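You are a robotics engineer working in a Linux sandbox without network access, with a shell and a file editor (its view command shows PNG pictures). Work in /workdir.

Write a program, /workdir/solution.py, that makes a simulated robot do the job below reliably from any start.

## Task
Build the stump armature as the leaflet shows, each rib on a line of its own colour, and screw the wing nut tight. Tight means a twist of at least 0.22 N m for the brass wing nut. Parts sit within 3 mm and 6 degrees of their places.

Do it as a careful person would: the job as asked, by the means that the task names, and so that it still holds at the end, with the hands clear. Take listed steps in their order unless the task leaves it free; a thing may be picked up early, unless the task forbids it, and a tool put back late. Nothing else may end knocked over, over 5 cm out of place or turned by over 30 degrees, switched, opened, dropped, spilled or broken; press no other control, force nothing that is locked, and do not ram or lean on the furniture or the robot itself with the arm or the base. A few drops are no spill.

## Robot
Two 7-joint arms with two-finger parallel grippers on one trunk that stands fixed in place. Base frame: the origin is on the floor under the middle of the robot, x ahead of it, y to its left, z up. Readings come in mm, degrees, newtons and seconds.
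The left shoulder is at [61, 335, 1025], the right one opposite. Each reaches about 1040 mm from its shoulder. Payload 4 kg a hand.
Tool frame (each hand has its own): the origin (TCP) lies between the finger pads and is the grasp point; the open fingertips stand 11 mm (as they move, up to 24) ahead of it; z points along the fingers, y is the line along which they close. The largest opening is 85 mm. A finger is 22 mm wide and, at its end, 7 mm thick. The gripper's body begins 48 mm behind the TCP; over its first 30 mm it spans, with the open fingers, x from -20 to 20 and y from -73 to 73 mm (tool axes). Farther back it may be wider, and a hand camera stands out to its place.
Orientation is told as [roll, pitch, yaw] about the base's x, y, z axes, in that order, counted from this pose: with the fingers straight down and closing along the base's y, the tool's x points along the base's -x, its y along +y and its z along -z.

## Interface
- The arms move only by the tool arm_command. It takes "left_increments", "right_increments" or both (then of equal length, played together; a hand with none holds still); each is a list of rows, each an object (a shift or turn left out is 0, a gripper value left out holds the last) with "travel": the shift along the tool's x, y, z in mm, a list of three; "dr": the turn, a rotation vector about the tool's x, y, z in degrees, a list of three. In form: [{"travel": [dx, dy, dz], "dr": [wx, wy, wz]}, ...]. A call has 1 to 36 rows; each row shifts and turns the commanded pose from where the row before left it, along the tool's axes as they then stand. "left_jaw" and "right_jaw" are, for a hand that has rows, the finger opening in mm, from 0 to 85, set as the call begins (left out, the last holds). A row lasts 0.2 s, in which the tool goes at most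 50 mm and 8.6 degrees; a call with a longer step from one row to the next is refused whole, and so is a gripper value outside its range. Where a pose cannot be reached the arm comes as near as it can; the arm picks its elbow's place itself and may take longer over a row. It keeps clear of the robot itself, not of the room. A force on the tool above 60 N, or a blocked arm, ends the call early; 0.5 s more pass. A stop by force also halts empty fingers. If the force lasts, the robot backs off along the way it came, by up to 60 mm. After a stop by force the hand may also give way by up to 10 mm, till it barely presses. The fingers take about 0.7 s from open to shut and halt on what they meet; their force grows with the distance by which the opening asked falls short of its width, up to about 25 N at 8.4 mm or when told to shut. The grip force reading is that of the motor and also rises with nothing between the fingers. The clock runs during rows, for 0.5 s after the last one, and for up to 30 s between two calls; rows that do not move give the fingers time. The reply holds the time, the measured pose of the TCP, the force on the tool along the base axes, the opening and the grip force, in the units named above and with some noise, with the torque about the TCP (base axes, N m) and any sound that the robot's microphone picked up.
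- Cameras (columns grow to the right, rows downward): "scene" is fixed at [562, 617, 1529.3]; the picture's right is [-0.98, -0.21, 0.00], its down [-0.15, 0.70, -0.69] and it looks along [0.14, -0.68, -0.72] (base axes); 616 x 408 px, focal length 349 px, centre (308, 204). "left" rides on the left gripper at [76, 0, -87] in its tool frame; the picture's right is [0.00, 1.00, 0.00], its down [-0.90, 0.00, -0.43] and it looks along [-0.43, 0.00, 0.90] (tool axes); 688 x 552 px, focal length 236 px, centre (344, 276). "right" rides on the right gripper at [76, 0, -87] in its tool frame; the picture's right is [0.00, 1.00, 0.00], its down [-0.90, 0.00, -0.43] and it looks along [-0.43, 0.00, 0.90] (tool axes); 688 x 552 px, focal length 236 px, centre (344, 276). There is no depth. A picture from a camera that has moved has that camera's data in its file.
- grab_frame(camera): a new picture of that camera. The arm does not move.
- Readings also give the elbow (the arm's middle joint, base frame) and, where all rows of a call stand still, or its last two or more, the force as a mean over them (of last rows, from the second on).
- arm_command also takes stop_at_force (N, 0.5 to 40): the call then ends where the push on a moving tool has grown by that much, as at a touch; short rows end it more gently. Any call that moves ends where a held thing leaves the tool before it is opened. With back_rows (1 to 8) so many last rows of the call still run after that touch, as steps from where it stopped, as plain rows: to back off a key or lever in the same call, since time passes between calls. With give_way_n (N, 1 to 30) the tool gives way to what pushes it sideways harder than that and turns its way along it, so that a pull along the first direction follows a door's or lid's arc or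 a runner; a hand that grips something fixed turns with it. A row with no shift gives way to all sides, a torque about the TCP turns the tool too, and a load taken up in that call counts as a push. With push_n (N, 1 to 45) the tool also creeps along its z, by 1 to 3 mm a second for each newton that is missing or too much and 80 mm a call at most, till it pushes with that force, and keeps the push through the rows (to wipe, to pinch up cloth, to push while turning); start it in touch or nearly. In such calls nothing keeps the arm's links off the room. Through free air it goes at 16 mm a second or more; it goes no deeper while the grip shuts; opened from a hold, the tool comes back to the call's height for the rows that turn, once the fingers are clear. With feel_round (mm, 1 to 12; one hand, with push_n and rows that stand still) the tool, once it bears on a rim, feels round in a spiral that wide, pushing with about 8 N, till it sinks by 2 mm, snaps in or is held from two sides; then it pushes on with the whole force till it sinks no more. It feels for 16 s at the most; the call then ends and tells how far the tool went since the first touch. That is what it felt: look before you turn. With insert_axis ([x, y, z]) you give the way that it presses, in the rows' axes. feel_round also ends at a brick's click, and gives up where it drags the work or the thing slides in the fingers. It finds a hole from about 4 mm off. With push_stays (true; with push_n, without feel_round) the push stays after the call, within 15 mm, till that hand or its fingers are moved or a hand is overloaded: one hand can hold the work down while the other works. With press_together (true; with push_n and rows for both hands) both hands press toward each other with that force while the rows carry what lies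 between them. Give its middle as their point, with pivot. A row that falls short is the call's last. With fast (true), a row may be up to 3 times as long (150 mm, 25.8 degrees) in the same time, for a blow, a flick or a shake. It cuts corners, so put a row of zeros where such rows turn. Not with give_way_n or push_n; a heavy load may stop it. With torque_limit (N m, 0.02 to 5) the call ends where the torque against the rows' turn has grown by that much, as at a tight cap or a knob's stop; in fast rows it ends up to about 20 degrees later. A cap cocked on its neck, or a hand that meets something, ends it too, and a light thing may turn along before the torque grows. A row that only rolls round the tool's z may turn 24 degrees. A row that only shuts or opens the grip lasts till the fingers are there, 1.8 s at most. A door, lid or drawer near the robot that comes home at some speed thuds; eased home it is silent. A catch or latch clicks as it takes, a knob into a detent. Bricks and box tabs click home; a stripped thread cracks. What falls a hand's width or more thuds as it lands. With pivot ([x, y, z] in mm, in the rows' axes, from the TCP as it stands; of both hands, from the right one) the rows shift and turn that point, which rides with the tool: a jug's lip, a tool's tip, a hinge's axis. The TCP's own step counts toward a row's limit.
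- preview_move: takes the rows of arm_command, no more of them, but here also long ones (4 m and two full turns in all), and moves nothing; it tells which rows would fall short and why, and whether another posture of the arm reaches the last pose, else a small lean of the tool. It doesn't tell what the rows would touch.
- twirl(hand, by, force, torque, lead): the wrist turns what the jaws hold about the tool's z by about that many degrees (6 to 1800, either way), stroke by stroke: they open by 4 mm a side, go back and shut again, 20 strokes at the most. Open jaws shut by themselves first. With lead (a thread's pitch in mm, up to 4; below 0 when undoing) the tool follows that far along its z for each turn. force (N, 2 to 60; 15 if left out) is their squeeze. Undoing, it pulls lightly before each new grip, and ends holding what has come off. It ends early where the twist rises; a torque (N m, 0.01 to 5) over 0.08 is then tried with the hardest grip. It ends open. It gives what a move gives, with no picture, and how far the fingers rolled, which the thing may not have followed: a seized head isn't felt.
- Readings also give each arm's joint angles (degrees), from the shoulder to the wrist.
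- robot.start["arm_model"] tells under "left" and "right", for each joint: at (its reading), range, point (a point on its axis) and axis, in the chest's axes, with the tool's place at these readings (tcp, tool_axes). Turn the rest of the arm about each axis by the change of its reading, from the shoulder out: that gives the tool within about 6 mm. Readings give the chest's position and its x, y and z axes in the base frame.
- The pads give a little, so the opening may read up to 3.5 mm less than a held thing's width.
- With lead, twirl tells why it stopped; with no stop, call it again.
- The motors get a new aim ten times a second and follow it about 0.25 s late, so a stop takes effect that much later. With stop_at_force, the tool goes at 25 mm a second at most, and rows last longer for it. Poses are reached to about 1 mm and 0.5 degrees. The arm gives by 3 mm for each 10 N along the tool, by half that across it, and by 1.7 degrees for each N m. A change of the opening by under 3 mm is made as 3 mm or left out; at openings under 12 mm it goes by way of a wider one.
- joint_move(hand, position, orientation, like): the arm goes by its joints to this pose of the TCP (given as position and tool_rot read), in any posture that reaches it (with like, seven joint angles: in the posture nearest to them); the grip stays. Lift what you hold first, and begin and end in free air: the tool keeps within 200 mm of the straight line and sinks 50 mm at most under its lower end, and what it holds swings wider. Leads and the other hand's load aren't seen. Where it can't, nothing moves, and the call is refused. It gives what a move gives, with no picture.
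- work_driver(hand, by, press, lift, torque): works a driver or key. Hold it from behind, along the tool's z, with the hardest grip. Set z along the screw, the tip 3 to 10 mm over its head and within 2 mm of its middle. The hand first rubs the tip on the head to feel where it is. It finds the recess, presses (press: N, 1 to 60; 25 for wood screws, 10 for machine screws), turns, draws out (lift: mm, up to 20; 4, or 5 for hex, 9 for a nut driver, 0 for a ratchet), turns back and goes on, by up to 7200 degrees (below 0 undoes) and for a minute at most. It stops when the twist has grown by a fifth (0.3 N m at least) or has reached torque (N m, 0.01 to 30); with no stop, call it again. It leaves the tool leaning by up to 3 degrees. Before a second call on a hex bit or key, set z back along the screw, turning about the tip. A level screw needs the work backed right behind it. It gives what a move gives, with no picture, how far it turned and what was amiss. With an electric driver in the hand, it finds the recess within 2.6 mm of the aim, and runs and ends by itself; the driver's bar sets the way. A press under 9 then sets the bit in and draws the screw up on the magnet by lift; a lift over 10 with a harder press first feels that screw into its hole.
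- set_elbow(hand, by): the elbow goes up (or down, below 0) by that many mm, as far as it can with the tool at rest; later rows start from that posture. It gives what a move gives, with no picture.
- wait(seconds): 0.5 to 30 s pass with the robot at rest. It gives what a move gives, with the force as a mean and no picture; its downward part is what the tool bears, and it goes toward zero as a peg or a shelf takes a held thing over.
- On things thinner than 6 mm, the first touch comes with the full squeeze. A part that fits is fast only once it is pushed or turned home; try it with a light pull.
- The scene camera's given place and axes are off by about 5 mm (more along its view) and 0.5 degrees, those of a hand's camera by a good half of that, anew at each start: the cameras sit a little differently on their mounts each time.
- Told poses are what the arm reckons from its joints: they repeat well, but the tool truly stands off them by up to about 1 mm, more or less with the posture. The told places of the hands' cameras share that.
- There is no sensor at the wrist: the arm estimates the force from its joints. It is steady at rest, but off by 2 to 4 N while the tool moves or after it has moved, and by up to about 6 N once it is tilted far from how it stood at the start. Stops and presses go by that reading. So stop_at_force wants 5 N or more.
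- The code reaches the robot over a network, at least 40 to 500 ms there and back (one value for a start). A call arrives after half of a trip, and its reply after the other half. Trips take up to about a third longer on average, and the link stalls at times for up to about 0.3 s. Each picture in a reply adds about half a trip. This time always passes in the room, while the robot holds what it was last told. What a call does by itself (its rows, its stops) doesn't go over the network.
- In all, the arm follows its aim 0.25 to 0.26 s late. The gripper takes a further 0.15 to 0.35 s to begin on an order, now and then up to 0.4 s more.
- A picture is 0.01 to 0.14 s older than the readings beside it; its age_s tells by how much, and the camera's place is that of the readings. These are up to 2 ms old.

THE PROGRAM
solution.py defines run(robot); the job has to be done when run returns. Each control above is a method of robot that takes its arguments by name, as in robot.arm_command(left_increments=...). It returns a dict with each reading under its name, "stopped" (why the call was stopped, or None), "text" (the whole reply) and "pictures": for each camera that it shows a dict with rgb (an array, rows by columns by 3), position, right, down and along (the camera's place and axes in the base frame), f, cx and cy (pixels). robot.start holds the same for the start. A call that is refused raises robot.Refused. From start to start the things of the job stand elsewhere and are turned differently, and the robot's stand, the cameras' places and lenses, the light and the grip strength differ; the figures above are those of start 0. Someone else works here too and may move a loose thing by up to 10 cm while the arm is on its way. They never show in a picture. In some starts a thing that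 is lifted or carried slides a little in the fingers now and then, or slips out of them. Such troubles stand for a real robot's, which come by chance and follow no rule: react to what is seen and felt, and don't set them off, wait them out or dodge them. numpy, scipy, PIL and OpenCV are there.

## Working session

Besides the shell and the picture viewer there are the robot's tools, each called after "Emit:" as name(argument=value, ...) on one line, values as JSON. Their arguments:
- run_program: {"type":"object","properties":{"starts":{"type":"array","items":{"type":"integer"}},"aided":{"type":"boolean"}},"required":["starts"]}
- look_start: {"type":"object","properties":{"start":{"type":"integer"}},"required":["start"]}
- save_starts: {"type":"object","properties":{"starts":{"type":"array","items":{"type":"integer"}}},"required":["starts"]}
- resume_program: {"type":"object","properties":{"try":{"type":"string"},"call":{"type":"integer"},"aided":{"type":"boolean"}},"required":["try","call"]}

Start 0 reads:
t: 0.0
left_position: [443.2, 121.8, 1093.8]
left_tool_rot: [0.0, 0.0, -0.1]
left_wrist_force: [0.0, 0.0, 0.0]
left_torque: [0.0, 0.0, 0.0]
left_gripper_width: 85.2
left_finger_force: 0.0
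left_joint angles: [7.7, 19.6, -30.5, 76.6, 9.8, 86.3, 142.7]
left_elbow: [198.1, 318.1, 1422.0]
right_position: [445.3, -312.1, 1082.4]
right_tool_rot: [0.1, -0.1, -0.1]
right_wrist_force: [0.0, 0.0, 0.0]
right_torque: [0.0, 0.0, 0.0]
right_gripper_width: 85.2
right_finger_force: 0.1
right_joint angles: [-49.1, 32.4, -86.7, 86.9, 32.3, 90.8, 143.4]
right_elbow: [195.0, -504.2, 1383.0]
chest position: [-0.1, -0.0, 1024.8]
chest axes: [[1.0, -0.0004, 0.0], [0.0004, 1.0, 0.0], [0.0, 0.0, 1.0]]
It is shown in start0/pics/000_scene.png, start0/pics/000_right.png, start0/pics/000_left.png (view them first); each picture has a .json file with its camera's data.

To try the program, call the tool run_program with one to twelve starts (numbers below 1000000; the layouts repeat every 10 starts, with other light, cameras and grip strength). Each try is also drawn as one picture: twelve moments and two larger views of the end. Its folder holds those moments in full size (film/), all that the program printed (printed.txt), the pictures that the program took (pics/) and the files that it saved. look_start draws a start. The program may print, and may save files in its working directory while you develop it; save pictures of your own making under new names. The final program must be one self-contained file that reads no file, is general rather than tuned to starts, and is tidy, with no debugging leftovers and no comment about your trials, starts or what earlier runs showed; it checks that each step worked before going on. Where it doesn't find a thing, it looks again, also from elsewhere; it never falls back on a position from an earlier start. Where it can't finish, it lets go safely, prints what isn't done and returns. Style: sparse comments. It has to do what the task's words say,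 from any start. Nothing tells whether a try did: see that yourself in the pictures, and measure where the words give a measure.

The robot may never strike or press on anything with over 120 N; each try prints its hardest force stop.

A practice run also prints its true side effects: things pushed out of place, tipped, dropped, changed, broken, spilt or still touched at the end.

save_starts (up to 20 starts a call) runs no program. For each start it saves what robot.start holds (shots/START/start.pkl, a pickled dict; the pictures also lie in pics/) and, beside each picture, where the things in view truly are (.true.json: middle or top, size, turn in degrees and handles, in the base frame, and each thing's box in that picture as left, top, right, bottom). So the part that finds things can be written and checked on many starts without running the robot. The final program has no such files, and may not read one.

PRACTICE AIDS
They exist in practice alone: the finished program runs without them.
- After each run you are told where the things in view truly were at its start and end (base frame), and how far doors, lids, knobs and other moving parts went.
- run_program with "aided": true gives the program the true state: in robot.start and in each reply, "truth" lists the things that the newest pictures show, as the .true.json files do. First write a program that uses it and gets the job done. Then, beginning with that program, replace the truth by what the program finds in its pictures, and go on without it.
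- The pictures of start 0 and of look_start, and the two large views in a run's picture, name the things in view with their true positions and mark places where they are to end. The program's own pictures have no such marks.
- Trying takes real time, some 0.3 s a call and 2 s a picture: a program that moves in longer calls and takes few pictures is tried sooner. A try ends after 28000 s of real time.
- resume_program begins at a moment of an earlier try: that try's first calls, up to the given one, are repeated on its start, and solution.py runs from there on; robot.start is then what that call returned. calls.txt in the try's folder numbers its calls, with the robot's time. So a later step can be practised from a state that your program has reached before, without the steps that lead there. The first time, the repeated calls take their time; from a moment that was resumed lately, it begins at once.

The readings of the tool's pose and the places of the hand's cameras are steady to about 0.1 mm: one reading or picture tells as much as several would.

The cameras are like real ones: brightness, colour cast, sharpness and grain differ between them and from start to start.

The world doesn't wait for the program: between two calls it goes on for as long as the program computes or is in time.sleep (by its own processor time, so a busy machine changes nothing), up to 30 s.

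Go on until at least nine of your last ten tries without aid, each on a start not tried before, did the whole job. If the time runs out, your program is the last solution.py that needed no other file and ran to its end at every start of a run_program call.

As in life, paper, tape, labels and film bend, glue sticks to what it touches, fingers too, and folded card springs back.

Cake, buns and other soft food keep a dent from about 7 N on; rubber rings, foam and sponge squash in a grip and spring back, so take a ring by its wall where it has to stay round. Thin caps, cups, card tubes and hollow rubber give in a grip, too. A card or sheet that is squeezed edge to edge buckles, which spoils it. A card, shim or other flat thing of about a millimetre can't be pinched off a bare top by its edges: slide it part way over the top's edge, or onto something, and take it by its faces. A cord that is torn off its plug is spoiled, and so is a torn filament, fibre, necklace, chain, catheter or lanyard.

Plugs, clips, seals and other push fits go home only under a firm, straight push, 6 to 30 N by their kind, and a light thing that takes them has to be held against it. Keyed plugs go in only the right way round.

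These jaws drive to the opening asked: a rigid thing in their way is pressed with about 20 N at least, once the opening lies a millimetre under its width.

```bash
cd /workdir; ls -laR . | head -50; cat start0/pics/*.json; nproc; python3 --version
```

```text
.:
total 16
drwxr-xr-x  4 agent agent 4096 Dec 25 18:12 .
drwxr-xr-x 22 root  root  4096 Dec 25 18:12 ..
drwxr-xr-x  2 agent agent 4096 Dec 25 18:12 pics
drwxr-xr-x  3 agent agent 4096 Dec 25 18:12 start0

./pics:
total 8
drwxr-xr-x 2 agent agent 4096 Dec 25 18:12 .
drwxr-xr-x 4 agent agent 4096 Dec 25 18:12 ..

./start0:
total 12
drwxr-xr-x 3 agent agent 4096 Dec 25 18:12 .
drwxr-xr-x 4 agent agent 4096 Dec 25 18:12 ..
drwxr-xr-x 2 agent agent 4096 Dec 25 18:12 pics

./start0/pics:
total 1356
drwxr-xr-x 2 agent agent   4096 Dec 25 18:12 .
drwxr-xr-x 3 agent agent   4096 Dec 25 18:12 ..
-rw-r--r-- 1 agent agent    191 Jan  1  1970 000_left.json
-rw-r--r-- 1 agent agent 434828 Jan  1  1970 000_left.png
-rw-r--r-- 1 agent agent    193 Jan  1  1970 000_right.json
-rw-r--r-- 1 agent agent 578298 Jan  1  1970 000_right.png
-rw-r--r-- 1 agent agent    197 Jan  1  1970 000_scene.json
-rw-r--r-- 1 agent agent 345826 Jan  1  1970 000_scene.png
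{"position": [366.3, 122.3, 1180.3], "right": [0.0001, 1.0, 0.0003], "down": [0.903, -0.0002, 0.4296], "along": [0.4296, 0.0002, -0.903], "f": 236.3, "cx": 344.0, "cy": 276.0, "age_s": 0.035}{"position": [369.4, -311.8, 1168.6], "right": [0.0008, 1.0, 0.001], "down": [0.9027, -0.0011, 0.4302], "along": [0.4302, 0.0007, -0.9027], "f": 236.3, "cx": 344.0, "cy": 276.0, "age_s": 0.039}{"position": [562.0, 617.0, 1529.3], "right": [-0.9785, -0.2062, 0.0], "down": [-0.1484, 0.7042, -0.6943], "along": [0.1432, -0.6794, -0.7197], "f": 348.6, "cx": 308.0, "cy": 204.0, "age_s": 0.047}2
Python 3.13.15
```

View /workdir/start0/pics/000_scene.png

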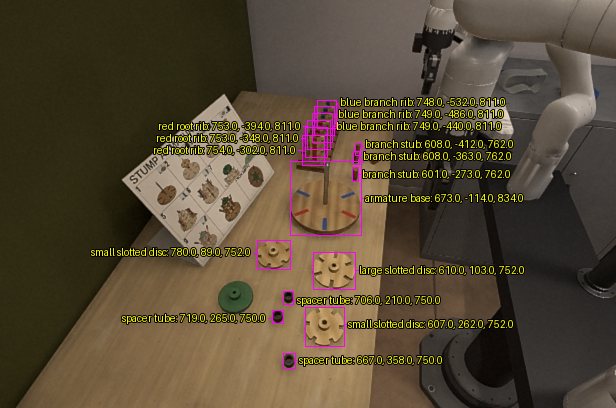

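View /workdir/start0/pics/000_right.png

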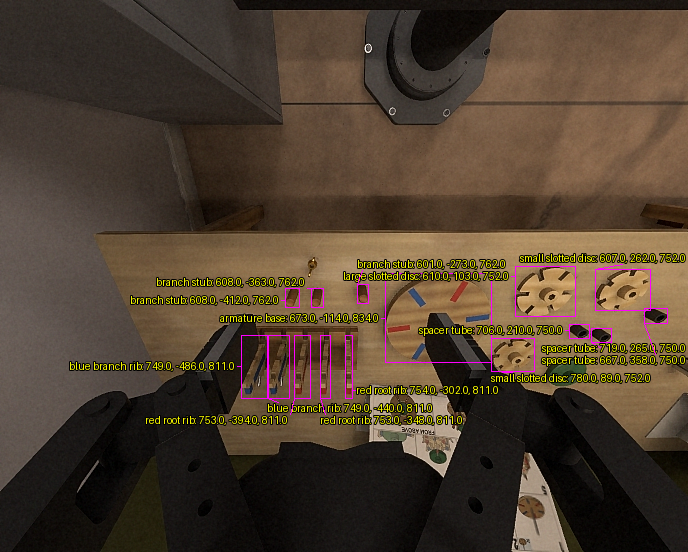

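View /workdir/start0/pics/000_left.png

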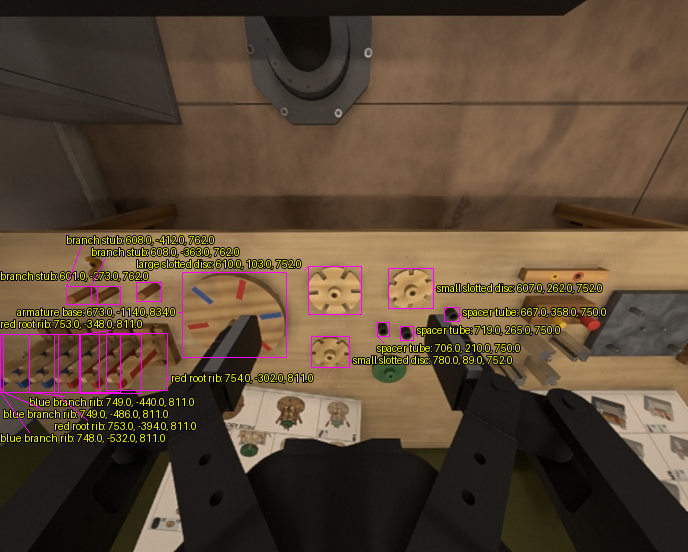

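Emit:
save_starts(starts=[0,1,2,3,4,5,6,7,8,9])

```text
shots/0: start.pkl, pics/000_scene.true.json, pics/000_right.true.json, pics/000_left.true.json
shots/1: start.pkl, pics/000_scene.true.json, pics/000_right.true.json, pics/000_left.true.json
shots/2: start.pkl, pics/000_scene.true.json, pics/000_right.true.json, pics/000_left.true.json
shots/3: start.pkl, pics/000_scene.true.json, pics/000_right.true.json, pics/000_left.true.json
shots/4: start.pkl, pics/000_scene.true.json, pics/000_right.true.json, pics/000_left.true.json
shots/5: start.pkl, pics/000_scene.true.json, pics/000_right.true.json, pics/000_left.true.json
shots/6: start.pkl, pics/000_scene.true.json, pics/000_right.true.json, pics/000_left.true.json
shots/7: start.pkl, pics/000_scene.true.json, pics/000_right.true.json, pics/000_left.true.json
shots/8: start.pkl, pics/000_scene.true.json, pics/000_right.true.json, pics/000_left.true.json
shots/9: start.pkl, pics/000_scene.true.json, pics/000_right.true.json, pics/000_left.true.json
```

```bash
cd /workdir; ls -R shots/0; cat shots/0/pics/000_scene.true.json; echo; cat shots/0/pics/000_right.true.json; echo; python3 -c "
import pickle
d=pickle.load(open('shots/0/start.pkl','rb'))
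for k,v in d.items():
    if k=='pictures':
        for c,p in v.items(): print(c,{a:(b if a!='rgb' else b.shape) for a,b in p.items()})
    else: print(k,repr(v))
"
```

```text
shots/0:
pics
start.pkl

shots/0/pics:
000_left.json
000_left.png
000_left.true.json
000_right.json
000_right.png
000_right.true.json
000_scene.json
000_scene.png
000_scene.true.json
{"time_s": 0.0, "things": [{"name": "armature base", "centre": [673.0, -114.0, 834.0], "size": [216.0, 216.0, 189.0], "yaw": -81.0, "tilt": 0, "foot_top_z": [740.0, 929.0], "box": [290, 161, 361, 235]}, {"name": "large slotted disc", "centre": [610.0, 103.0, 752.0], "size": [111.0, 112.0, 24.0], "yaw": -88.0, "tilt": 0, "foot_top_z": [740.0, 764.0], "box": [313, 252, 355, 289]}, {"name": "spacer tube", "centre": [706.0, 210.0, 750.0], "size": [24.0, 23.0, 20.0], "yaw": -76.0, "tilt": 0, "foot_top_z": [740.0, 760.0], "box": [283, 291, 293, 304]}, {"name": "small slotted disc", "centre": [607.0, 262.0, 752.0], "size": [91.0, 92.0, 24.0], "yaw": -55.0, "tilt": 0, "foot_top_z": [740.0, 764.0], "box": [305, 307, 344, 346]}, {"name": "spacer tube", "centre": [719.0, 265.0, 750.0], "size": [24.0, 23.0, 20.0], "yaw": -106.0, "tilt": 0, "foot_top_z": [740.0, 760.0], "box": [272, 310, 283, 323]}, {"name": "small slotted disc", "centre": [780.0, 89.0, 752.0], "size": [91.0, 92.0, 24.0], "yaw": -32.0, "tilt": 0, "foot_top_z": [740.0, 764.0], "box": [257, 240, 290, 269]}, {"name": "spacer tube", "centre": [667.0, 358.0, 750.0], "size": [24.0, 23.0, 20.0], "yaw": -82.0, "tilt": 0, "foot_top_z": [740.0, 760.0], "box": [283, 353, 295, 368]}, {"name": "red root rib", "centre": [754.0, -302.0, 811.0], "size": [78.0, 9.0, 131.0], "yaw": -1.0, "tilt": 0, "foot_top_z": [746.0, 877.0], "box": [302, 135, 324, 165]}, {"name": "blue branch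 rib", "centre": [749.0, -440.0, 811.0], "size": [72.0, 9.0, 131.0], "yaw": -1.0, "tilt": 0, "foot_top_z": [746.0, 877.0], "box": [312, 113, 332, 142]}, {"name": "red root rib", "centre": [753.0, -348.0, 811.0], "size": [78.0, 9.0, 131.0], "yaw": -1.0, "tilt": 0, "foot_top_z": [746.0, 877.0], "box": [305, 127, 327, 157]}, {"name": "blue branch rib", "centre": [749.0, -486.0, 811.0], "size": [72.0, 9.0, 131.0], "yaw": -1.0, "tilt": 0, "foot_top_z": [746.0, 877.0], "box": [314, 106, 334, 135]}, {"name": "red root rib", "centre": [753.0, -394.0, 811.0], "size": [78.0, 9.0, 131.0], "yaw": -1.0, "tilt": 0, "foot_top_z": [746.0, 877.0], "box": [307, 120, 330, 149]}, {"name": "blue branch rib", "centre": [748.0, -532.0, 811.0], "size": [72.0, 9.0, 131.0], "yaw": -1.0, "tilt": 0, "foot_top_z": [746.0, 877.0], "box": [317, 100, 336, 128]}, {"name": "branch stub", "centre": [601.0, -273.0, 762.0], "size": [19.0, 19.0, 45.0], "yaw": -105.0, "tilt": 0, "foot_top_z": [740.0, 785.0], "box": [352, 167, 358, 181]}, {"name": "branch stub", "centre": [608.0, -363.0, 762.0], "size": [19.0, 19.0, 45.0], "yaw": -89.0, "tilt": 0, "foot_top_z": [740.0, 785.0], "box": [353, 151, 359, 164]}, {"name": "branch stub", "centre": [608.0, -412.0, 762.0], "size": [19.0, 19.0, 45.0], "yaw": -96.0, "tilt": 0, "foot_top_z": [740.0, 785.0], "box": [355, 143, 361, 155]}]}
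{"time_s": 0.0, "things": [{"name": "armature base", "centre": [673.0, -114.0, 834.0], "size": [216.0, 216.0, 189.0], "yaw": -81.0, "tilt": 0, "foot_top_z": [740.0, 929.0], "box": [385, 273, 491, 362]}, {"name": "large slotted disc", "centre": [610.0, 103.0, 752.0], "size": [111.0, 112.0, 24.0], "yaw": -88.0, "tilt": 0, "foot_top_z": [740.0, 764.0], "box": [515, 266, 575, 316]}, {"name": "spacer tube", "centre": [706.0, 210.0, 750.0], "size": [24.0, 23.0, 20.0], "yaw": -76.0, "tilt": 0, "foot_top_z": [740.0, 760.0], "box": [569, 324, 589, 338]}, {"name": "small slotted disc", "centre": [607.0, 262.0, 752.0], "size": [91.0, 92.0, 24.0], "yaw": -55.0, "tilt": 0, "foot_top_z": [740.0, 764.0], "box": [595, 269, 650, 310]}, {"name": "spacer tube", "centre": [719.0, 265.0, 750.0], "size": [24.0, 23.0, 20.0], "yaw": -106.0, "tilt": 0, "foot_top_z": [740.0, 760.0], "box": [591, 328, 611, 342]}, {"name": "small slotted disc", "centre": [780.0, 89.0, 752.0], "size": [91.0, 92.0, 24.0], "yaw": -32.0, "tilt": 0, "foot_top_z": [740.0, 764.0], "box": [491, 338, 534, 371]}, {"name": "spacer tube", "centre": [667.0, 358.0, 750.0], "size": [24.0, 23.0, 20.0], "yaw": -82.0, "tilt": 0, "foot_top_z": [740.0, 760.0], "box": [644, 308, 667, 323]}, {"name": "red root rib", "centre": [754.0, -302.0, 811.0], "size": [78.0, 9.0, 131.0], "yaw": -1.0, "tilt": 0, "foot_top_z": [746.0, 877.0], "box": [345, 335, 352, 398]}, {"name": "blue branch rib", "centre": [749.0, -440.0, 811.0], "size": [72.0, 9.0, 131.0], "yaw": -1.0, "tilt": 0, "foot_top_z": [746.0, 877.0], "box": [267, 335, 289, 398]}, {"name": "red root rib", "centre": [753.0, -348.0, 811.0], "size": [78.0, 9.0, 131.0], "yaw": -1.0, "tilt": 0, "foot_top_z": [746.0, 877.0], "box": [320, 335, 330, 398]}, {"name": "blue branch rib", "centre": [749.0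, -486.0, 811.0], "size": [72.0, 9.0, 131.0], "yaw": -1.0, "tilt": 0, "foot_top_z": [746.0, 877.0], "box": [241, 335, 268, 398]}, {"name": "red root rib", "centre": [753.0, -394.0, 811.0], "size": [78.0, 9.0, 131.0], "yaw": -1.0, "tilt": 0, "foot_top_z": [746.0, 877.0], "box": [294, 335, 310, 398]}, {"name": "blue branch rib", "centre": [748.0, -532.0, 811.0], "size": [72.0, 9.0, 131.0], "yaw": -1.0, "tilt": 0, "foot_top_z": [746.0, 877.0]}, {"name": "branch stub", "centre": [601.0, -273.0, 762.0], "size": [19.0, 19.0, 45.0], "yaw": -105.0, "tilt": 0, "foot_top_z": [740.0, 785.0], "box": [357, 284, 368, 303]}, {"name": "branch stub", "centre": [608.0, -363.0, 762.0], "size": [19.0, 19.0, 45.0], "yaw": -89.0, "tilt": 0, "foot_top_z": [740.0, 785.0], "box": [311, 288, 323, 307]}, {"name": "branch stub", "centre": [608.0, -412.0, 762.0], "size": [19.0, 19.0, 45.0], "yaw": -96.0, "tilt": 0, "foot_top_z": [740.0, 785.0], "box": [285, 288, 299, 307]}]}
stopped None
text 't: 0.0\nleft_position: [443.2, 121.8, 1093.8]\nleft_tool_rot: [0.0, 0.0, -0.1]\nleft_wrist_force: [0.0, 0.0, 0.0]\nleft_torque: [0.0, 0.0, 0.0]\nleft_gripper_width: 85.2\nleft_finger_force: 0.0\nleft_joint angles: [7.7, 19.6, -30.5, 76.6, 9.8, 86.3, 142.7]\nleft_elbow: [198.1, 318.1, 1422.0]\nright_position: [445.3, -312.1, 1082.4]\nright_tool_rot: [0.1, -0.1, -0.1]\nright_wrist_force: [0.0, 0.0, 0.0]\nright_torque: [0.0, 0.0, 0.0]\nright_gripper_width: 85.2\nright_finger_force: 0.1\nright_joint angles: [-49.1, 32.4, -86.7, 86.9, 32.3, 90.8, 143.4]\nright_elbow: [195.0, -504.2, 1383.0]\nchest position: [-0.1, -0.0, 1024.8]\nchest axes: [[1.0, -0.0004, 0.0], [0.0004, 1.0, 0.0], [0.0, 0.0, 1.0]]'
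t 0.0
left_position [443.2, 121.8, 1093.8]
left_tool_rot [0.0, 0.0, -0.1]
left_wrist_force [0.0, 0.0, 0.0]
left_torque [0.0, 0.0, 0.0]
left_gripper_width 85.2
left_finger_force 0.0
left_joint angles [7.7, 19.6, -30.5, 76.6, 9.8, 86.3, 142.7]
left_elbow [198.1, 318.1, 1422.0]
right_position [445.3, -312.1, 1082.4]
right_tool_rot [0.1, -0.1, -0.1]
right_wrist_force [0.0, 0.0, 0.0]
right_torque [0.0, 0.0, 0.0]
right_gripper_width 85.2
right_finger_force 0.1
right_joint angles [-49.1, 32.4, -86.7, 86.9, 32.3, 90.8, 143.4]
right_elbow [195.0, -504.2, 1383.0]
chest position [-0.1, -0.0, 1024.8]
chest axes [[1.0, -0.0004, 0.0], [0.0004, 1.0, 0.0], [0.0, 0.0, 1.0]]
scene {'position': array([ 562. ,  617. , 1529.3]), 'right': array([-0.9785, -0.2062,  0.    ]), 'down': array([-0.1484,  0.7042, -0.6943]), 'along': array([ 0.1432, -0.6794, -0.7197]), 'f': 348.6, 'cx': 308.0, 'cy': 204.0, 'age_s': 0.047, 'rgb': (408, 616, 3)}
right {'position': array([ 369.4, -311.8, 1168.6]), 'right': array([8.e-04, 1.e+00, 1.e-03]), 'down': array([ 0.9027, -0.0011,  0.4302]), 'along': array([ 4.302e-01,  7.000e-04, -9.027e-01]), 'f': 236.3, 'cx': 344.0, 'cy': 276.0, 'age_s': 0.039, 'rgb': (552, 688, 3)}
left {'position': array([ 366.3,  122.3, 1180.3]), 'right': array([1.e-04, 1.e+00, 3.e-04]), 'down': array([ 9.030e-01, -2.000e-04,  4.296e-01]), 'along': array([ 4.296e-01,  2.000e-04, -9.030e-01]), 'f': 236.3, 'cx': 344.0, 'cy': 276.0, 'age_s': 0.035, 'rgb': (552, 688, 3)}
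arm_model {'left': {'at': [7.72, 19.6, -30.48, 76.64, 9.84, 86.34, 142.7], 'range': [[-175.0, 175.0], [-126.0, 126.0], [-175.0, 175.0], [2.0, 145.0], [-175.0, 175.0], [-117.0, 117.0], [-175.0, 175.0]], 'point': [[60.0, 330.0, -128.4], [60.7, 335.3, 0.0], [131.5, 332.2, 198.2], [197.7, 317.6, 397.5], [359.3, 186.4, 385.3], [443.2, 122.1, 378.5], [443.2, 122.0, 211.1]], 'axis': [[0.0, 0.0, -1.0], [0.1344, 0.9909, 0.0], [0.3325, -0.0451, 0.942], [0.5893, 0.7898, -0.1702], [0.7933, -0.6055, -0.0636], [0.6068, 0.7949, 0.0004], [0.0004, 0.0002, -1.0]], 'slides': [False, False, False, False, False, False, False], 'tcp': [443.2, 122.0, 69.0], 'tool_axes': [[-1.0, 0.0011, -0.0004], [0.0011, 1.0, 0.0002], [0.0004, 0.0002, -1.0]]}, 'right': {'at': [-49.07, 32.4, -86.73, 86.88, 32.34, 90.8, 143.42], 'range': [[-175.0, 175.0], [-126.0, 126.0], [-175.0, 175.0], [2.0, 145.0], [-175.0, 175.0], [-117.0, 117.0], [-175.0, 175.0]], 'point': [[60.0, -330.0, -128.4], [55.9, -333.5, 0.0], [125.0, -422.9, 177.6], [195.6, -503.7, 358.7], [359.8, -375.4, 365.3], [444.9, -312.3, 366.9], [445.0, -312.0, 199.5]], 'axis': [[0.0, 0.0, 1.0], [0.7555, 0.6551, 0.0], [-0.351, 0.4048, -0.8444], [-0.5092, 0.6742, 0.5349], [-0.8038, -0.5948, -0.0154], [-0.5948, 0.8039, 0.0001], [-0.0011, -0.0009, 1.0]], 'slides': [False, False, False, False, False, False, False], 'tcp': [445.1, -311.9, 57.4], 'tool_axes': [[-1.0, 0.0014, -0.0011], [0.0014, 1.0, 0.0009], [0.0011, 0.0009, -1.0]]}}
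```

```bash
cd /workdir; mkdir -p v; python3 -c "
from PIL import Image
im=Image.open('shots/0/pics/000_scene.png').crop((110,80,400,380)).resize((1160,1200),Image.LANCZOS); im.save('v/a.png')
W=Image.new('RGB',(616*3,408*3))
for i in range(9):
    W.paste(Image.open(f'shots/{i+1}/pics/000_scene.png'),(616*(i%3),408*(i//3)))
W.save('v/b.png')
"
python3 - <<'E'
import json,pickle
for s in range(10):
    T={}
    for c in ['scene','left','right']:
        for t in json.load(open(f'/workdir/shots/{s}/pics/000_{c}.true.json'))['things']:
            T[(t['name'],tuple(t['centre']))]=t
    d=pickle.load(open(f'/workdir/shots/{s}/start.pkl','rb'))
    print('---',s,d['left_position'],d['right_position'],d['chest position'],d['chest axes'][0],d['scene']['position'] if 'scene' in d else d['pictures']['scene']['position'],d['pictures']['left']['f'],d['pictures']['right']['f'])
    for k in sorted(T): t=T[k]; print('  ',t['name'],t['centre'],t['size'],t['yaw'],t['foot_top_z'])
E
```

```text
--- 0 [443.2, 121.8, 1093.8] [445.3, -312.1, 1082.4] [-0.1, -0.0, 1024.8] [1.0, -0.0004, 0.0] [ 562.   617.  1529.3] 236.3 236.3
   armature base [673.0, -114.0, 834.0] [216.0, 216.0, 189.0] -81.0 [740.0, 929.0]
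   blue branch rib [748.0, -532.0, 811.0] [72.0, 9.0, 131.0] -1.0 [746.0, 877.0]
   blue branch rib [749.0, -486.0, 811.0] [72.0, 9.0, 131.0] -1.0 [746.0, 877.0]
   blue branch rib [749.0, -440.0, 811.0] [72.0, 9.0, 131.0] -1.0 [746.0, 877.0]
   branch stub [601.0, -273.0, 762.0] [19.0, 19.0, 45.0] -105.0 [740.0, 785.0]
   branch stub [608.0, -412.0, 762.0] [19.0, 19.0, 45.0] -96.0 [740.0, 785.0]
   branch stub [608.0, -363.0, 762.0] [19.0, 19.0, 45.0] -89.0 [740.0, 785.0]
   large slotted disc [610.0, 103.0, 752.0] [111.0, 112.0, 24.0] -88.0 [740.0, 764.0]
   red root rib [753.0, -394.0, 811.0] [78.0, 9.0, 131.0] -1.0 [746.0, 877.0]
   red root rib [753.0, -348.0, 811.0] [78.0, 9.0, 131.0] -1.0 [746.0, 877.0]
   red root rib [754.0, -302.0, 811.0] [78.0, 9.0, 131.0] -1.0 [746.0, 877.0]
   small slotted disc [607.0, 262.0, 752.0] [91.0, 92.0, 24.0] -55.0 [740.0, 764.0]
   small slotted disc [780.0, 89.0, 752.0] [91.0, 92.0, 24.0] -32.0 [740.0, 764.0]
   spacer tube [667.0, 358.0, 750.0] [24.0, 23.0, 20.0] -82.0 [740.0, 760.0]
   spacer tube [706.0, 210.0, 750.0] [24.0, 23.0, 20.0] -76.0 [740.0, 760.0]
   spacer tube [719.0, 265.0, 750.0] [24.0, 23.0, 20.0] -106.0 [740.0, 760.0]
--- 1 [525.3, 139.5, 1005.9] [270.4, -605.0, 1077.6] [0.0, 0.2, 1024.9] [1.0, -0.0004, 0.0] [ 166.4 -551.8 1782.2] 236.3 236.3
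   armature base [655.0, -108.0, 834.0] [216.0, 216.0, 189.0] -84.0 [740.0, 929.0]
   blue branch rib [749.0, -520.0, 811.0] [72.0, 9.0, 131.0] -4.0 [746.0, 877.0]
   blue branch rib [752.0, -474.0, 811.0] [72.0, 9.0, 131.0] -4.0 [746.0, 877.0]
   blue branch rib [756.0, -429.0, 811.0] [72.0, 9.0, 131.0] -4.0 [746.0, 877.0]
   branch stub [582.0, -258.0, 762.0] [19.0, 19.0, 45.0] -97.0 [740.0, 785.0]
   branch stub [632.0, -302.0, 762.0] [19.0, 19.0, 45.0] -120.0 [740.0, 785.0]
   branch stub [662.0, -403.0, 762.0] [19.0, 19.0, 45.0] -64.0 [740.0, 785.0]
   large slotted disc [626.0, 96.0, 752.0] [111.0, 112.0, 24.0] -92.0 [740.0, 764.0]
   red root rib [762.0, -383.0, 811.0] [78.0, 9.0, 131.0] -4.0 [746.0, 877.0]
   red root rib [765.0, -337.0, 811.0] [78.0, 9.0, 131.0] -4.0 [746.0, 877.0]
   red root rib [769.0, -291.0, 811.0] [78.0, 9.0, 131.0] -4.0 [746.0, 877.0]
   small slotted disc [578.0, 253.0, 752.0] [91.0, 92.0, 24.0] -71.0 [740.0, 764.0]
   small slotted disc [770.0, 108.0, 752.0] [91.0, 92.0, 24.0] -69.0 [740.0, 764.0]
   spacer tube [618.0, 358.0, 750.0] [24.0, 23.0, 20.0] -96.0 [740.0, 760.0]
   spacer tube [674.0, 215.0, 750.0] [24.0, 23.0, 20.0] -106.0 [740.0, 760.0]
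   spacer tube [731.0, 220.0, 750.0] [24.0, 23.0, 20.0] -98.0 [740.0, 760.0]
--- 2 [518.4, 163.6, 1008.7] [352.4, -700.8, 1010.1] [-0.2, -0.0, 1024.8] [1.0, -0.0004, 0.0] [ 252.  -741.9 1725.7] 236.3 236.3
   armature base [683.0, -105.0, 834.0] [216.0, 216.0, 189.0] -93.0 [740.0, 929.0]
   blue branch rib [732.0, -502.0, 811.0] [72.0, 9.0, 131.0] -1.0 [746.0, 877.0]
   blue branch rib [734.0, -456.0, 811.0] [72.0, 9.0, 131.0] -1.0 [746.0, 877.0]
   blue branch rib [735.0, -410.0, 811.0] [72.0, 9.0, 131.0] -1.0 [746.0, 877.0]
   branch stub [560.0, -315.0, 762.0] [19.0, 19.0, 45.0] -69.0 [740.0, 785.0]
   branch stub [563.0, -430.0, 762.0] [19.0, 19.0, 45.0] -107.0 [740.0, 785.0]
   branch stub [634.0, -250.0, 762.0] [19.0, 19.0, 45.0] -84.0 [740.0, 785.0]
   large slotted disc [606.0, 95.0, 752.0] [111.0, 112.0, 24.0] -86.0 [740.0, 764.0]
   red root rib [739.0, -364.0, 811.0] [78.0, 9.0, 131.0] -1.0 [746.0, 877.0]
   red root rib [740.0, -318.0, 811.0] [78.0, 9.0, 131.0] -1.0 [746.0, 877.0]
   red root rib [741.0, -272.0, 811.0] [78.0, 9.0, 131.0] -1.0 [746.0, 877.0]
   small slotted disc [637.0, 278.0, 752.0] [91.0, 92.0, 24.0] -60.0 [740.0, 764.0]
   small slotted disc [731.0, 96.0, 752.0] [91.0, 92.0, 24.0] -90.0 [740.0, 764.0]
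   spacer tube [728.0, 255.0, 750.0] [24.0, 23.0, 20.0] -90.0 [740.0, 760.0]
   spacer tube [746.0, 346.0, 750.0] [24.0, 23.0, 20.0] -79.0 [740.0, 760.0]
   spacer tube [836.0, 81.0, 750.0] [24.0, 23.0, 20.0] -96.0 [740.0, 760.0]
--- 3 [526.5, 134.3, 1031.3] [482.3, -250.3, 1020.3] [0.0, 0.1, 1024.7] [1.0, -0.0004, 0.0] [ 504.3 -698.6 1682.3] 236.3 236.3
   armature base [636.0, -103.0, 834.0] [216.0, 216.0, 189.0] -98.0 [740.0, 929.0]
   blue branch rib [744.0, -509.0, 811.0] [72.0, 9.0, 131.0] 1.0 [746.0, 877.0]
   blue branch rib [744.0, -463.0, 811.0] [72.0, 9.0, 131.0] 1.0 [746.0, 877.0]
   blue branch rib [745.0, -555.0, 811.0] [72.0, 9.0, 131.0] 1.0 [746.0, 877.0]
   branch stub [582.0, -334.0, 762.0] [19.0, 19.0, 45.0] -71.0 [740.0, 785.0]
   branch stub [632.0, -268.0, 762.0] [19.0, 19.0, 45.0] -101.0 [740.0, 785.0]
   branch stub [647.0, -394.0, 762.0] [19.0, 19.0, 45.0] -124.0 [740.0, 785.0]
   large slotted disc [641.0, 105.0, 752.0] [111.0, 112.0, 24.0] -90.0 [740.0, 764.0]
   red root rib [744.0, -325.0, 811.0] [78.0, 9.0, 131.0] 1.0 [746.0, 877.0]
   red root rib [745.0, -371.0, 811.0] [78.0, 9.0, 131.0] 1.0 [746.0, 877.0]
   red root rib [746.0, -417.0, 811.0] [78.0, 9.0, 131.0] 1.0 [746.0, 877.0]
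   small slotted disc [625.0, 279.0, 752.0] [91.0, 92.0, 24.0] -59.0 [740.0, 764.0]
   small slotted disc [786.0, 104.0, 752.0] [91.0, 92.0, 24.0] -52.0 [740.0, 764.0]
   spacer tube [724.0, 247.0, 750.0] [24.0, 23.0, 20.0] -88.0 [740.0, 760.0]
   spacer tube [728.0, 204.0, 750.0] [24.0, 23.0, 20.0] -85.0 [740.0, 760.0]
   spacer tube [770.0, 346.0, 750.0] [24.0, 23.0, 20.0] -70.0 [740.0, 760.0]
--- 4 [529.3, 124.6, 1009.9] [474.1, -264.2, 1030.4] [-0.1, -0.1, 1024.9] [1.0, -0.0004, 0.0] [ 576.4 -795.3 1543.7] 236.3 236.3
   armature base [693.0, -113.0, 834.0] [216.0, 216.0, 189.0] -86.0 [740.0, 929.0]
   blue branch rib [739.0, -506.0, 811.0] [72.0, 9.0, 131.0] -7.0 [746.0, 877.0]
   blue branch rib [744.0, -460.0, 811.0] [72.0, 9.0, 131.0] -7.0 [746.0, 877.0]
   blue branch rib [750.0, -415.0, 811.0] [72.0, 9.0, 131.0] -7.0 [746.0, 877.0]
   branch stub [520.0, -260.0, 762.0] [19.0, 19.0, 45.0] -101.0 [740.0, 785.0]
   branch stub [572.0, -281.0, 762.0] [19.0, 19.0, 45.0] -123.0 [740.0, 785.0]
   branch stub [654.0, -394.0, 762.0] [19.0, 19.0, 45.0] -109.0 [740.0, 785.0]
   large slotted disc [575.0, 90.0, 752.0] [111.0, 112.0, 24.0] -76.0 [740.0, 764.0]
   red root rib [758.0, -369.0, 811.0] [78.0, 9.0, 131.0] -7.0 [746.0, 877.0]
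   red root rib [764.0, -324.0, 811.0] [78.0, 9.0, 131.0] -7.0 [746.0, 877.0]
   red root rib [769.0, -278.0, 811.0] [78.0, 9.0, 131.0] -7.0 [746.0, 877.0]
   small slotted disc [634.0, 242.0, 752.0] [91.0, 92.0, 24.0] -47.0 [740.0, 764.0]
   small slotted disc [767.0, 86.0, 752.0] [91.0, 92.0, 24.0] -73.0 [740.0, 764.0]
   spacer tube [657.0, 341.0, 750.0] [24.0, 23.0, 20.0] -92.0 [740.0, 760.0]
   spacer tube [745.0, 188.0, 750.0] [24.0, 23.0, 20.0] -119.0 [740.0, 760.0]
   spacer tube [777.0, 265.0, 750.0] [24.0, 23.0, 20.0] -82.0 [740.0, 760.0]
--- 5 [437.5, 143.3, 1085.5] [557.4, -408.9, 1008.4] [-0.1, 0.0, 1024.8] [1.0, -0.0004, 0.0] [  -9.6  418.3 1912. ] 236.3 236.3
   armature base [647.0, -116.0, 834.0] [216.0, 216.0, 189.0] -90.0 [740.0, 929.0]
   blue branch rib [726.0, -532.0, 811.0] [72.0, 9.0, 131.0] -1.0 [746.0, 877.0]
   blue branch rib [727.0, -486.0, 811.0] [72.0, 9.0, 131.0] -1.0 [746.0, 877.0]
   blue branch rib [728.0, -440.0, 811.0] [72.0, 9.0, 131.0] -1.0 [746.0, 877.0]
   branch stub [535.0, -385.0, 762.0] [19.0, 19.0, 45.0] -125.0 [740.0, 785.0]
   branch stub [556.0, -296.0, 762.0] [19.0, 19.0, 45.0] -76.0 [740.0, 785.0]
   branch stub [635.0, -316.0, 762.0] [19.0, 19.0, 45.0] -79.0 [740.0, 785.0]
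   large slotted disc [577.0, 93.0, 752.0] [111.0, 112.0, 24.0] -77.0 [740.0, 764.0]
   red root rib [732.0, -394.0, 811.0] [78.0, 9.0, 131.0] -1.0 [746.0, 877.0]
   red root rib [733.0, -348.0, 811.0] [78.0, 9.0, 131.0] -1.0 [746.0, 877.0]
   red root rib [734.0, -302.0, 811.0] [78.0, 9.0, 131.0] -1.0 [746.0, 877.0]
   small slotted disc [625.0, 244.0, 752.0] [91.0, 92.0, 24.0] -65.0 [740.0, 764.0]
   small slotted disc [750.0, 72.0, 752.0] [91.0, 92.0, 24.0] -59.0 [740.0, 764.0]
   spacer tube [732.0, 201.0, 750.0] [24.0, 23.0, 20.0] -104.0 [740.0, 760.0]
   spacer tube [736.0, 317.0, 750.0] [24.0, 23.0, 20.0] -84.0 [740.0, 760.0]
   spacer tube [842.0, 120.0, 750.0] [24.0, 23.0, 20.0] -103.0 [740.0, 760.0]
--- 6 [523.7, 145.7, 1010.4] [492.1, -388.1, 1033.7] [0.1, 0.1, 1024.9] [1.0, 0.0, 0.0] [ 498.  -865.8 1473.9] 236.3 236.3
   armature base [636.0, -107.0, 834.0] [216.0, 216.0, 189.0] -81.0 [740.0, 929.0]
   blue branch rib [734.0, -538.0, 811.0] [72.0, 9.0, 131.0] -11.0 [746.0, 877.0]
   blue branch rib [743.0, -493.0, 811.0] [72.0, 9.0, 131.0] -11.0 [746.0, 877.0]
   blue branch rib [751.0, -448.0, 811.0] [72.0, 9.0, 131.0] -11.0 [746.0, 877.0]
   branch stub [542.0, -318.0, 762.0] [19.0, 19.0, 45.0] -79.0 [740.0, 785.0]
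   branch stub [566.0, -259.0, 762.0] [19.0, 19.0, 45.0] -82.0 [740.0, 785.0]
   branch stub [606.0, -322.0, 762.0] [19.0, 19.0, 45.0] -53.0 [740.0, 785.0]
   large slotted disc [628.0, 97.0, 752.0] [111.0, 112.0, 24.0] -94.0 [740.0, 764.0]
   red root rib [763.0, -403.0, 811.0] [78.0, 9.0, 131.0] -11.0 [746.0, 877.0]
   red root rib [771.0, -358.0, 811.0] [78.0, 9.0, 131.0] -11.0 [746.0, 877.0]
   red root rib [780.0, -313.0, 811.0] [78.0, 9.0, 131.0] -11.0 [746.0, 877.0]
   small slotted disc [580.0, 244.0, 752.0] [91.0, 92.0, 24.0] -70.0 [740.0, 764.0]
   small slotted disc [768.0, 101.0, 752.0] [91.0, 92.0, 24.0] -48.0 [740.0, 764.0]
   spacer tube [707.0, 355.0, 750.0] [24.0, 23.0, 20.0] -123.0 [740.0, 760.0]
   spacer tube [708.0, 202.0, 750.0] [24.0, 23.0, 20.0] -122.0 [740.0, 760.0]
   spacer tube [758.0, 195.0, 750.0] [24.0, 23.0, 20.0] -77.0 [740.0, 760.0]
--- 7 [535.9, 90.7, 1000.2] [471.0, -332.4, 1017.5] [0.1, 0.0, 1024.8] [1.0, -0.0004, 0.0] [ 481.6   19.5 1839.1] 236.3 236.3
   armature base [661.0, -98.0, 834.0] [216.0, 216.0, 189.0] -90.0 [740.0, 929.0]
   blue branch rib [728.0, -532.0, 811.0] [72.0, 9.0, 131.0] -4.0 [746.0, 877.0]
   blue branch rib [732.0, -486.0, 811.0] [72.0, 9.0, 131.0] -4.0 [746.0, 877.0]
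   blue branch rib [735.0, -440.0, 811.0] [72.0, 9.0, 131.0] -4.0 [746.0, 877.0]
   branch stub [520.0, -269.0, 762.0] [19.0, 19.0, 45.0] -118.0 [740.0, 785.0]
   branch stub [565.0, -383.0, 762.0] [19.0, 19.0, 45.0] -91.0 [740.0, 785.0]
   branch stub [692.0, -238.0, 762.0] [19.0, 19.0, 45.0] -92.0 [740.0, 785.0]
   large slotted disc [618.0, 97.0, 752.0] [111.0, 112.0, 24.0] -92.0 [740.0, 764.0]
   red root rib [741.0, -395.0, 811.0] [78.0, 9.0, 131.0] -4.0 [746.0, 877.0]
   red root rib [744.0, -349.0, 811.0] [78.0, 9.0, 131.0] -4.0 [746.0, 877.0]
   red root rib [748.0, -303.0, 811.0] [78.0, 9.0, 131.0] -4.0 [746.0, 877.0]
   small slotted disc [628.0, 275.0, 752.0] [91.0, 92.0, 24.0] -71.0 [740.0, 764.0]
   small slotted disc [804.0, 101.0, 752.0] [91.0, 92.0, 24.0] -63.0 [740.0, 764.0]
   spacer tube [717.0, 202.0, 750.0] [24.0, 23.0, 20.0] -108.0 [740.0, 760.0]
   spacer tube [723.0, 263.0, 750.0] [24.0, 23.0, 20.0] -87.0 [740.0, 760.0]
   spacer tube [745.0, 336.0, 750.0] [24.0, 23.0, 20.0] -103.0 [740.0, 760.0]
--- 8 [449.7, 98.7, 1058.1] [480.5, -254.3, 1016.4] [-0.0, -0.0, 1024.7] [1.0, -0.0004, 0.0] [ 416.4 -757.9 1512.9] 236.3 236.3
   armature base [692.0, -126.0, 834.0] [216.0, 216.0, 189.0] -89.0 [740.0, 929.0]
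   blue branch rib [738.0, -442.0, 811.0] [72.0, 9.0, 131.0] 3.0 [746.0, 877.0]
   blue branch rib [740.0, -488.0, 811.0] [72.0, 9.0, 131.0] 3.0 [746.0, 877.0]
   blue branch rib [743.0, -534.0, 811.0] [72.0, 9.0, 131.0] 3.0 [746.0, 877.0]
   branch stub [546.0, -289.0, 762.0] [19.0, 19.0, 45.0] -78.0 [740.0, 785.0]
   branch stub [622.0, -285.0, 762.0] [19.0, 19.0, 45.0] -67.0 [740.0, 785.0]
   branch stub [632.0, -352.0, 762.0] [19.0, 19.0, 45.0] -70.0 [740.0, 785.0]
   large slotted disc [581.0, 66.0, 752.0] [111.0, 112.0, 24.0] -103.0 [740.0, 764.0]
   red root rib [734.0, -304.0, 811.0] [78.0, 9.0, 131.0] 3.0 [746.0, 877.0]
   red root rib [737.0, -350.0, 811.0] [78.0, 9.0, 131.0] 3.0 [746.0, 877.0]
   red root rib [739.0, -396.0, 811.0] [78.0, 9.0, 131.0] 3.0 [746.0, 877.0]
   small slotted disc [582.0, 232.0, 752.0] [91.0, 92.0, 24.0] -68.0 [740.0, 764.0]
   small slotted disc [759.0, 91.0, 752.0] [91.0, 92.0, 24.0] -33.0 [740.0, 764.0]
   spacer tube [675.0, 250.0, 750.0] [24.0, 23.0, 20.0] -96.0 [740.0, 760.0]
   spacer tube [676.0, 354.0, 750.0] [24.0, 23.0, 20.0] -124.0 [740.0, 760.0]
   spacer tube [738.0, 185.0, 750.0] [24.0, 23.0, 20.0] -67.0 [740.0, 760.0]
--- 9 [528.3, 127.3, 1011.6] [460.6, -288.4, 1073.4] [-0.0, 0.0, 1024.8] [1.0, -0.0004, 0.0] [-120.2  632.4 2251. ] 236.3 236.3
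   armature base [646.0, -99.0, 834.0] [216.0, 216.0, 189.0] -85.0 [740.0, 929.0]
   blue branch rib [759.0, -482.0, 811.0] [72.0, 9.0, 131.0] 1.0 [746.0, 877.0]
   blue branch rib [759.0, -436.0, 811.0] [72.0, 9.0, 131.0] 1.0 [746.0, 877.0]
   blue branch rib [760.0, -528.0, 811.0] [72.0, 9.0, 131.0] 1.0 [746.0, 877.0]
   branch stub [540.0, -263.0, 762.0] [19.0, 19.0, 45.0] -86.0 [740.0, 785.0]
   branch stub [631.0, -427.0, 762.0] [19.0, 19.0, 45.0] -89.0 [740.0, 785.0]
   branch stub [639.0, -318.0, 762.0] [19.0, 19.0, 45.0] -90.0 [740.0, 785.0]
   large slotted disc [623.0, 102.0, 752.0] [111.0, 112.0, 24.0] -93.0 [740.0, 764.0]
   red root rib [760.0, -298.0, 811.0] [78.0, 9.0, 131.0] 1.0 [746.0, 877.0]
   red root rib [761.0, -390.0, 811.0] [78.0, 9.0, 131.0] 1.0 [746.0, 877.0]
   red root rib [761.0, -344.0, 811.0] [78.0, 9.0, 131.0] 1.0 [746.0, 877.0]
   small slotted disc [601.0, 272.0, 752.0] [91.0, 92.0, 24.0] -108.0 [740.0, 764.0]
   small slotted disc [771.0, 106.0, 752.0] [91.0, 92.0, 24.0] -65.0 [740.0, 764.0]
   spacer tube [731.0, 199.0, 750.0] [24.0, 23.0, 20.0] -71.0 [740.0, 760.0]
   spacer tube [745.0, 247.0, 750.0] [24.0, 23.0, 20.0] -76.0 [740.0, 760.0]
   spacer tube [750.0, 294.0, 750.0] [24.0, 23.0, 20.0] -93.0 [740.0, 760.0]
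```

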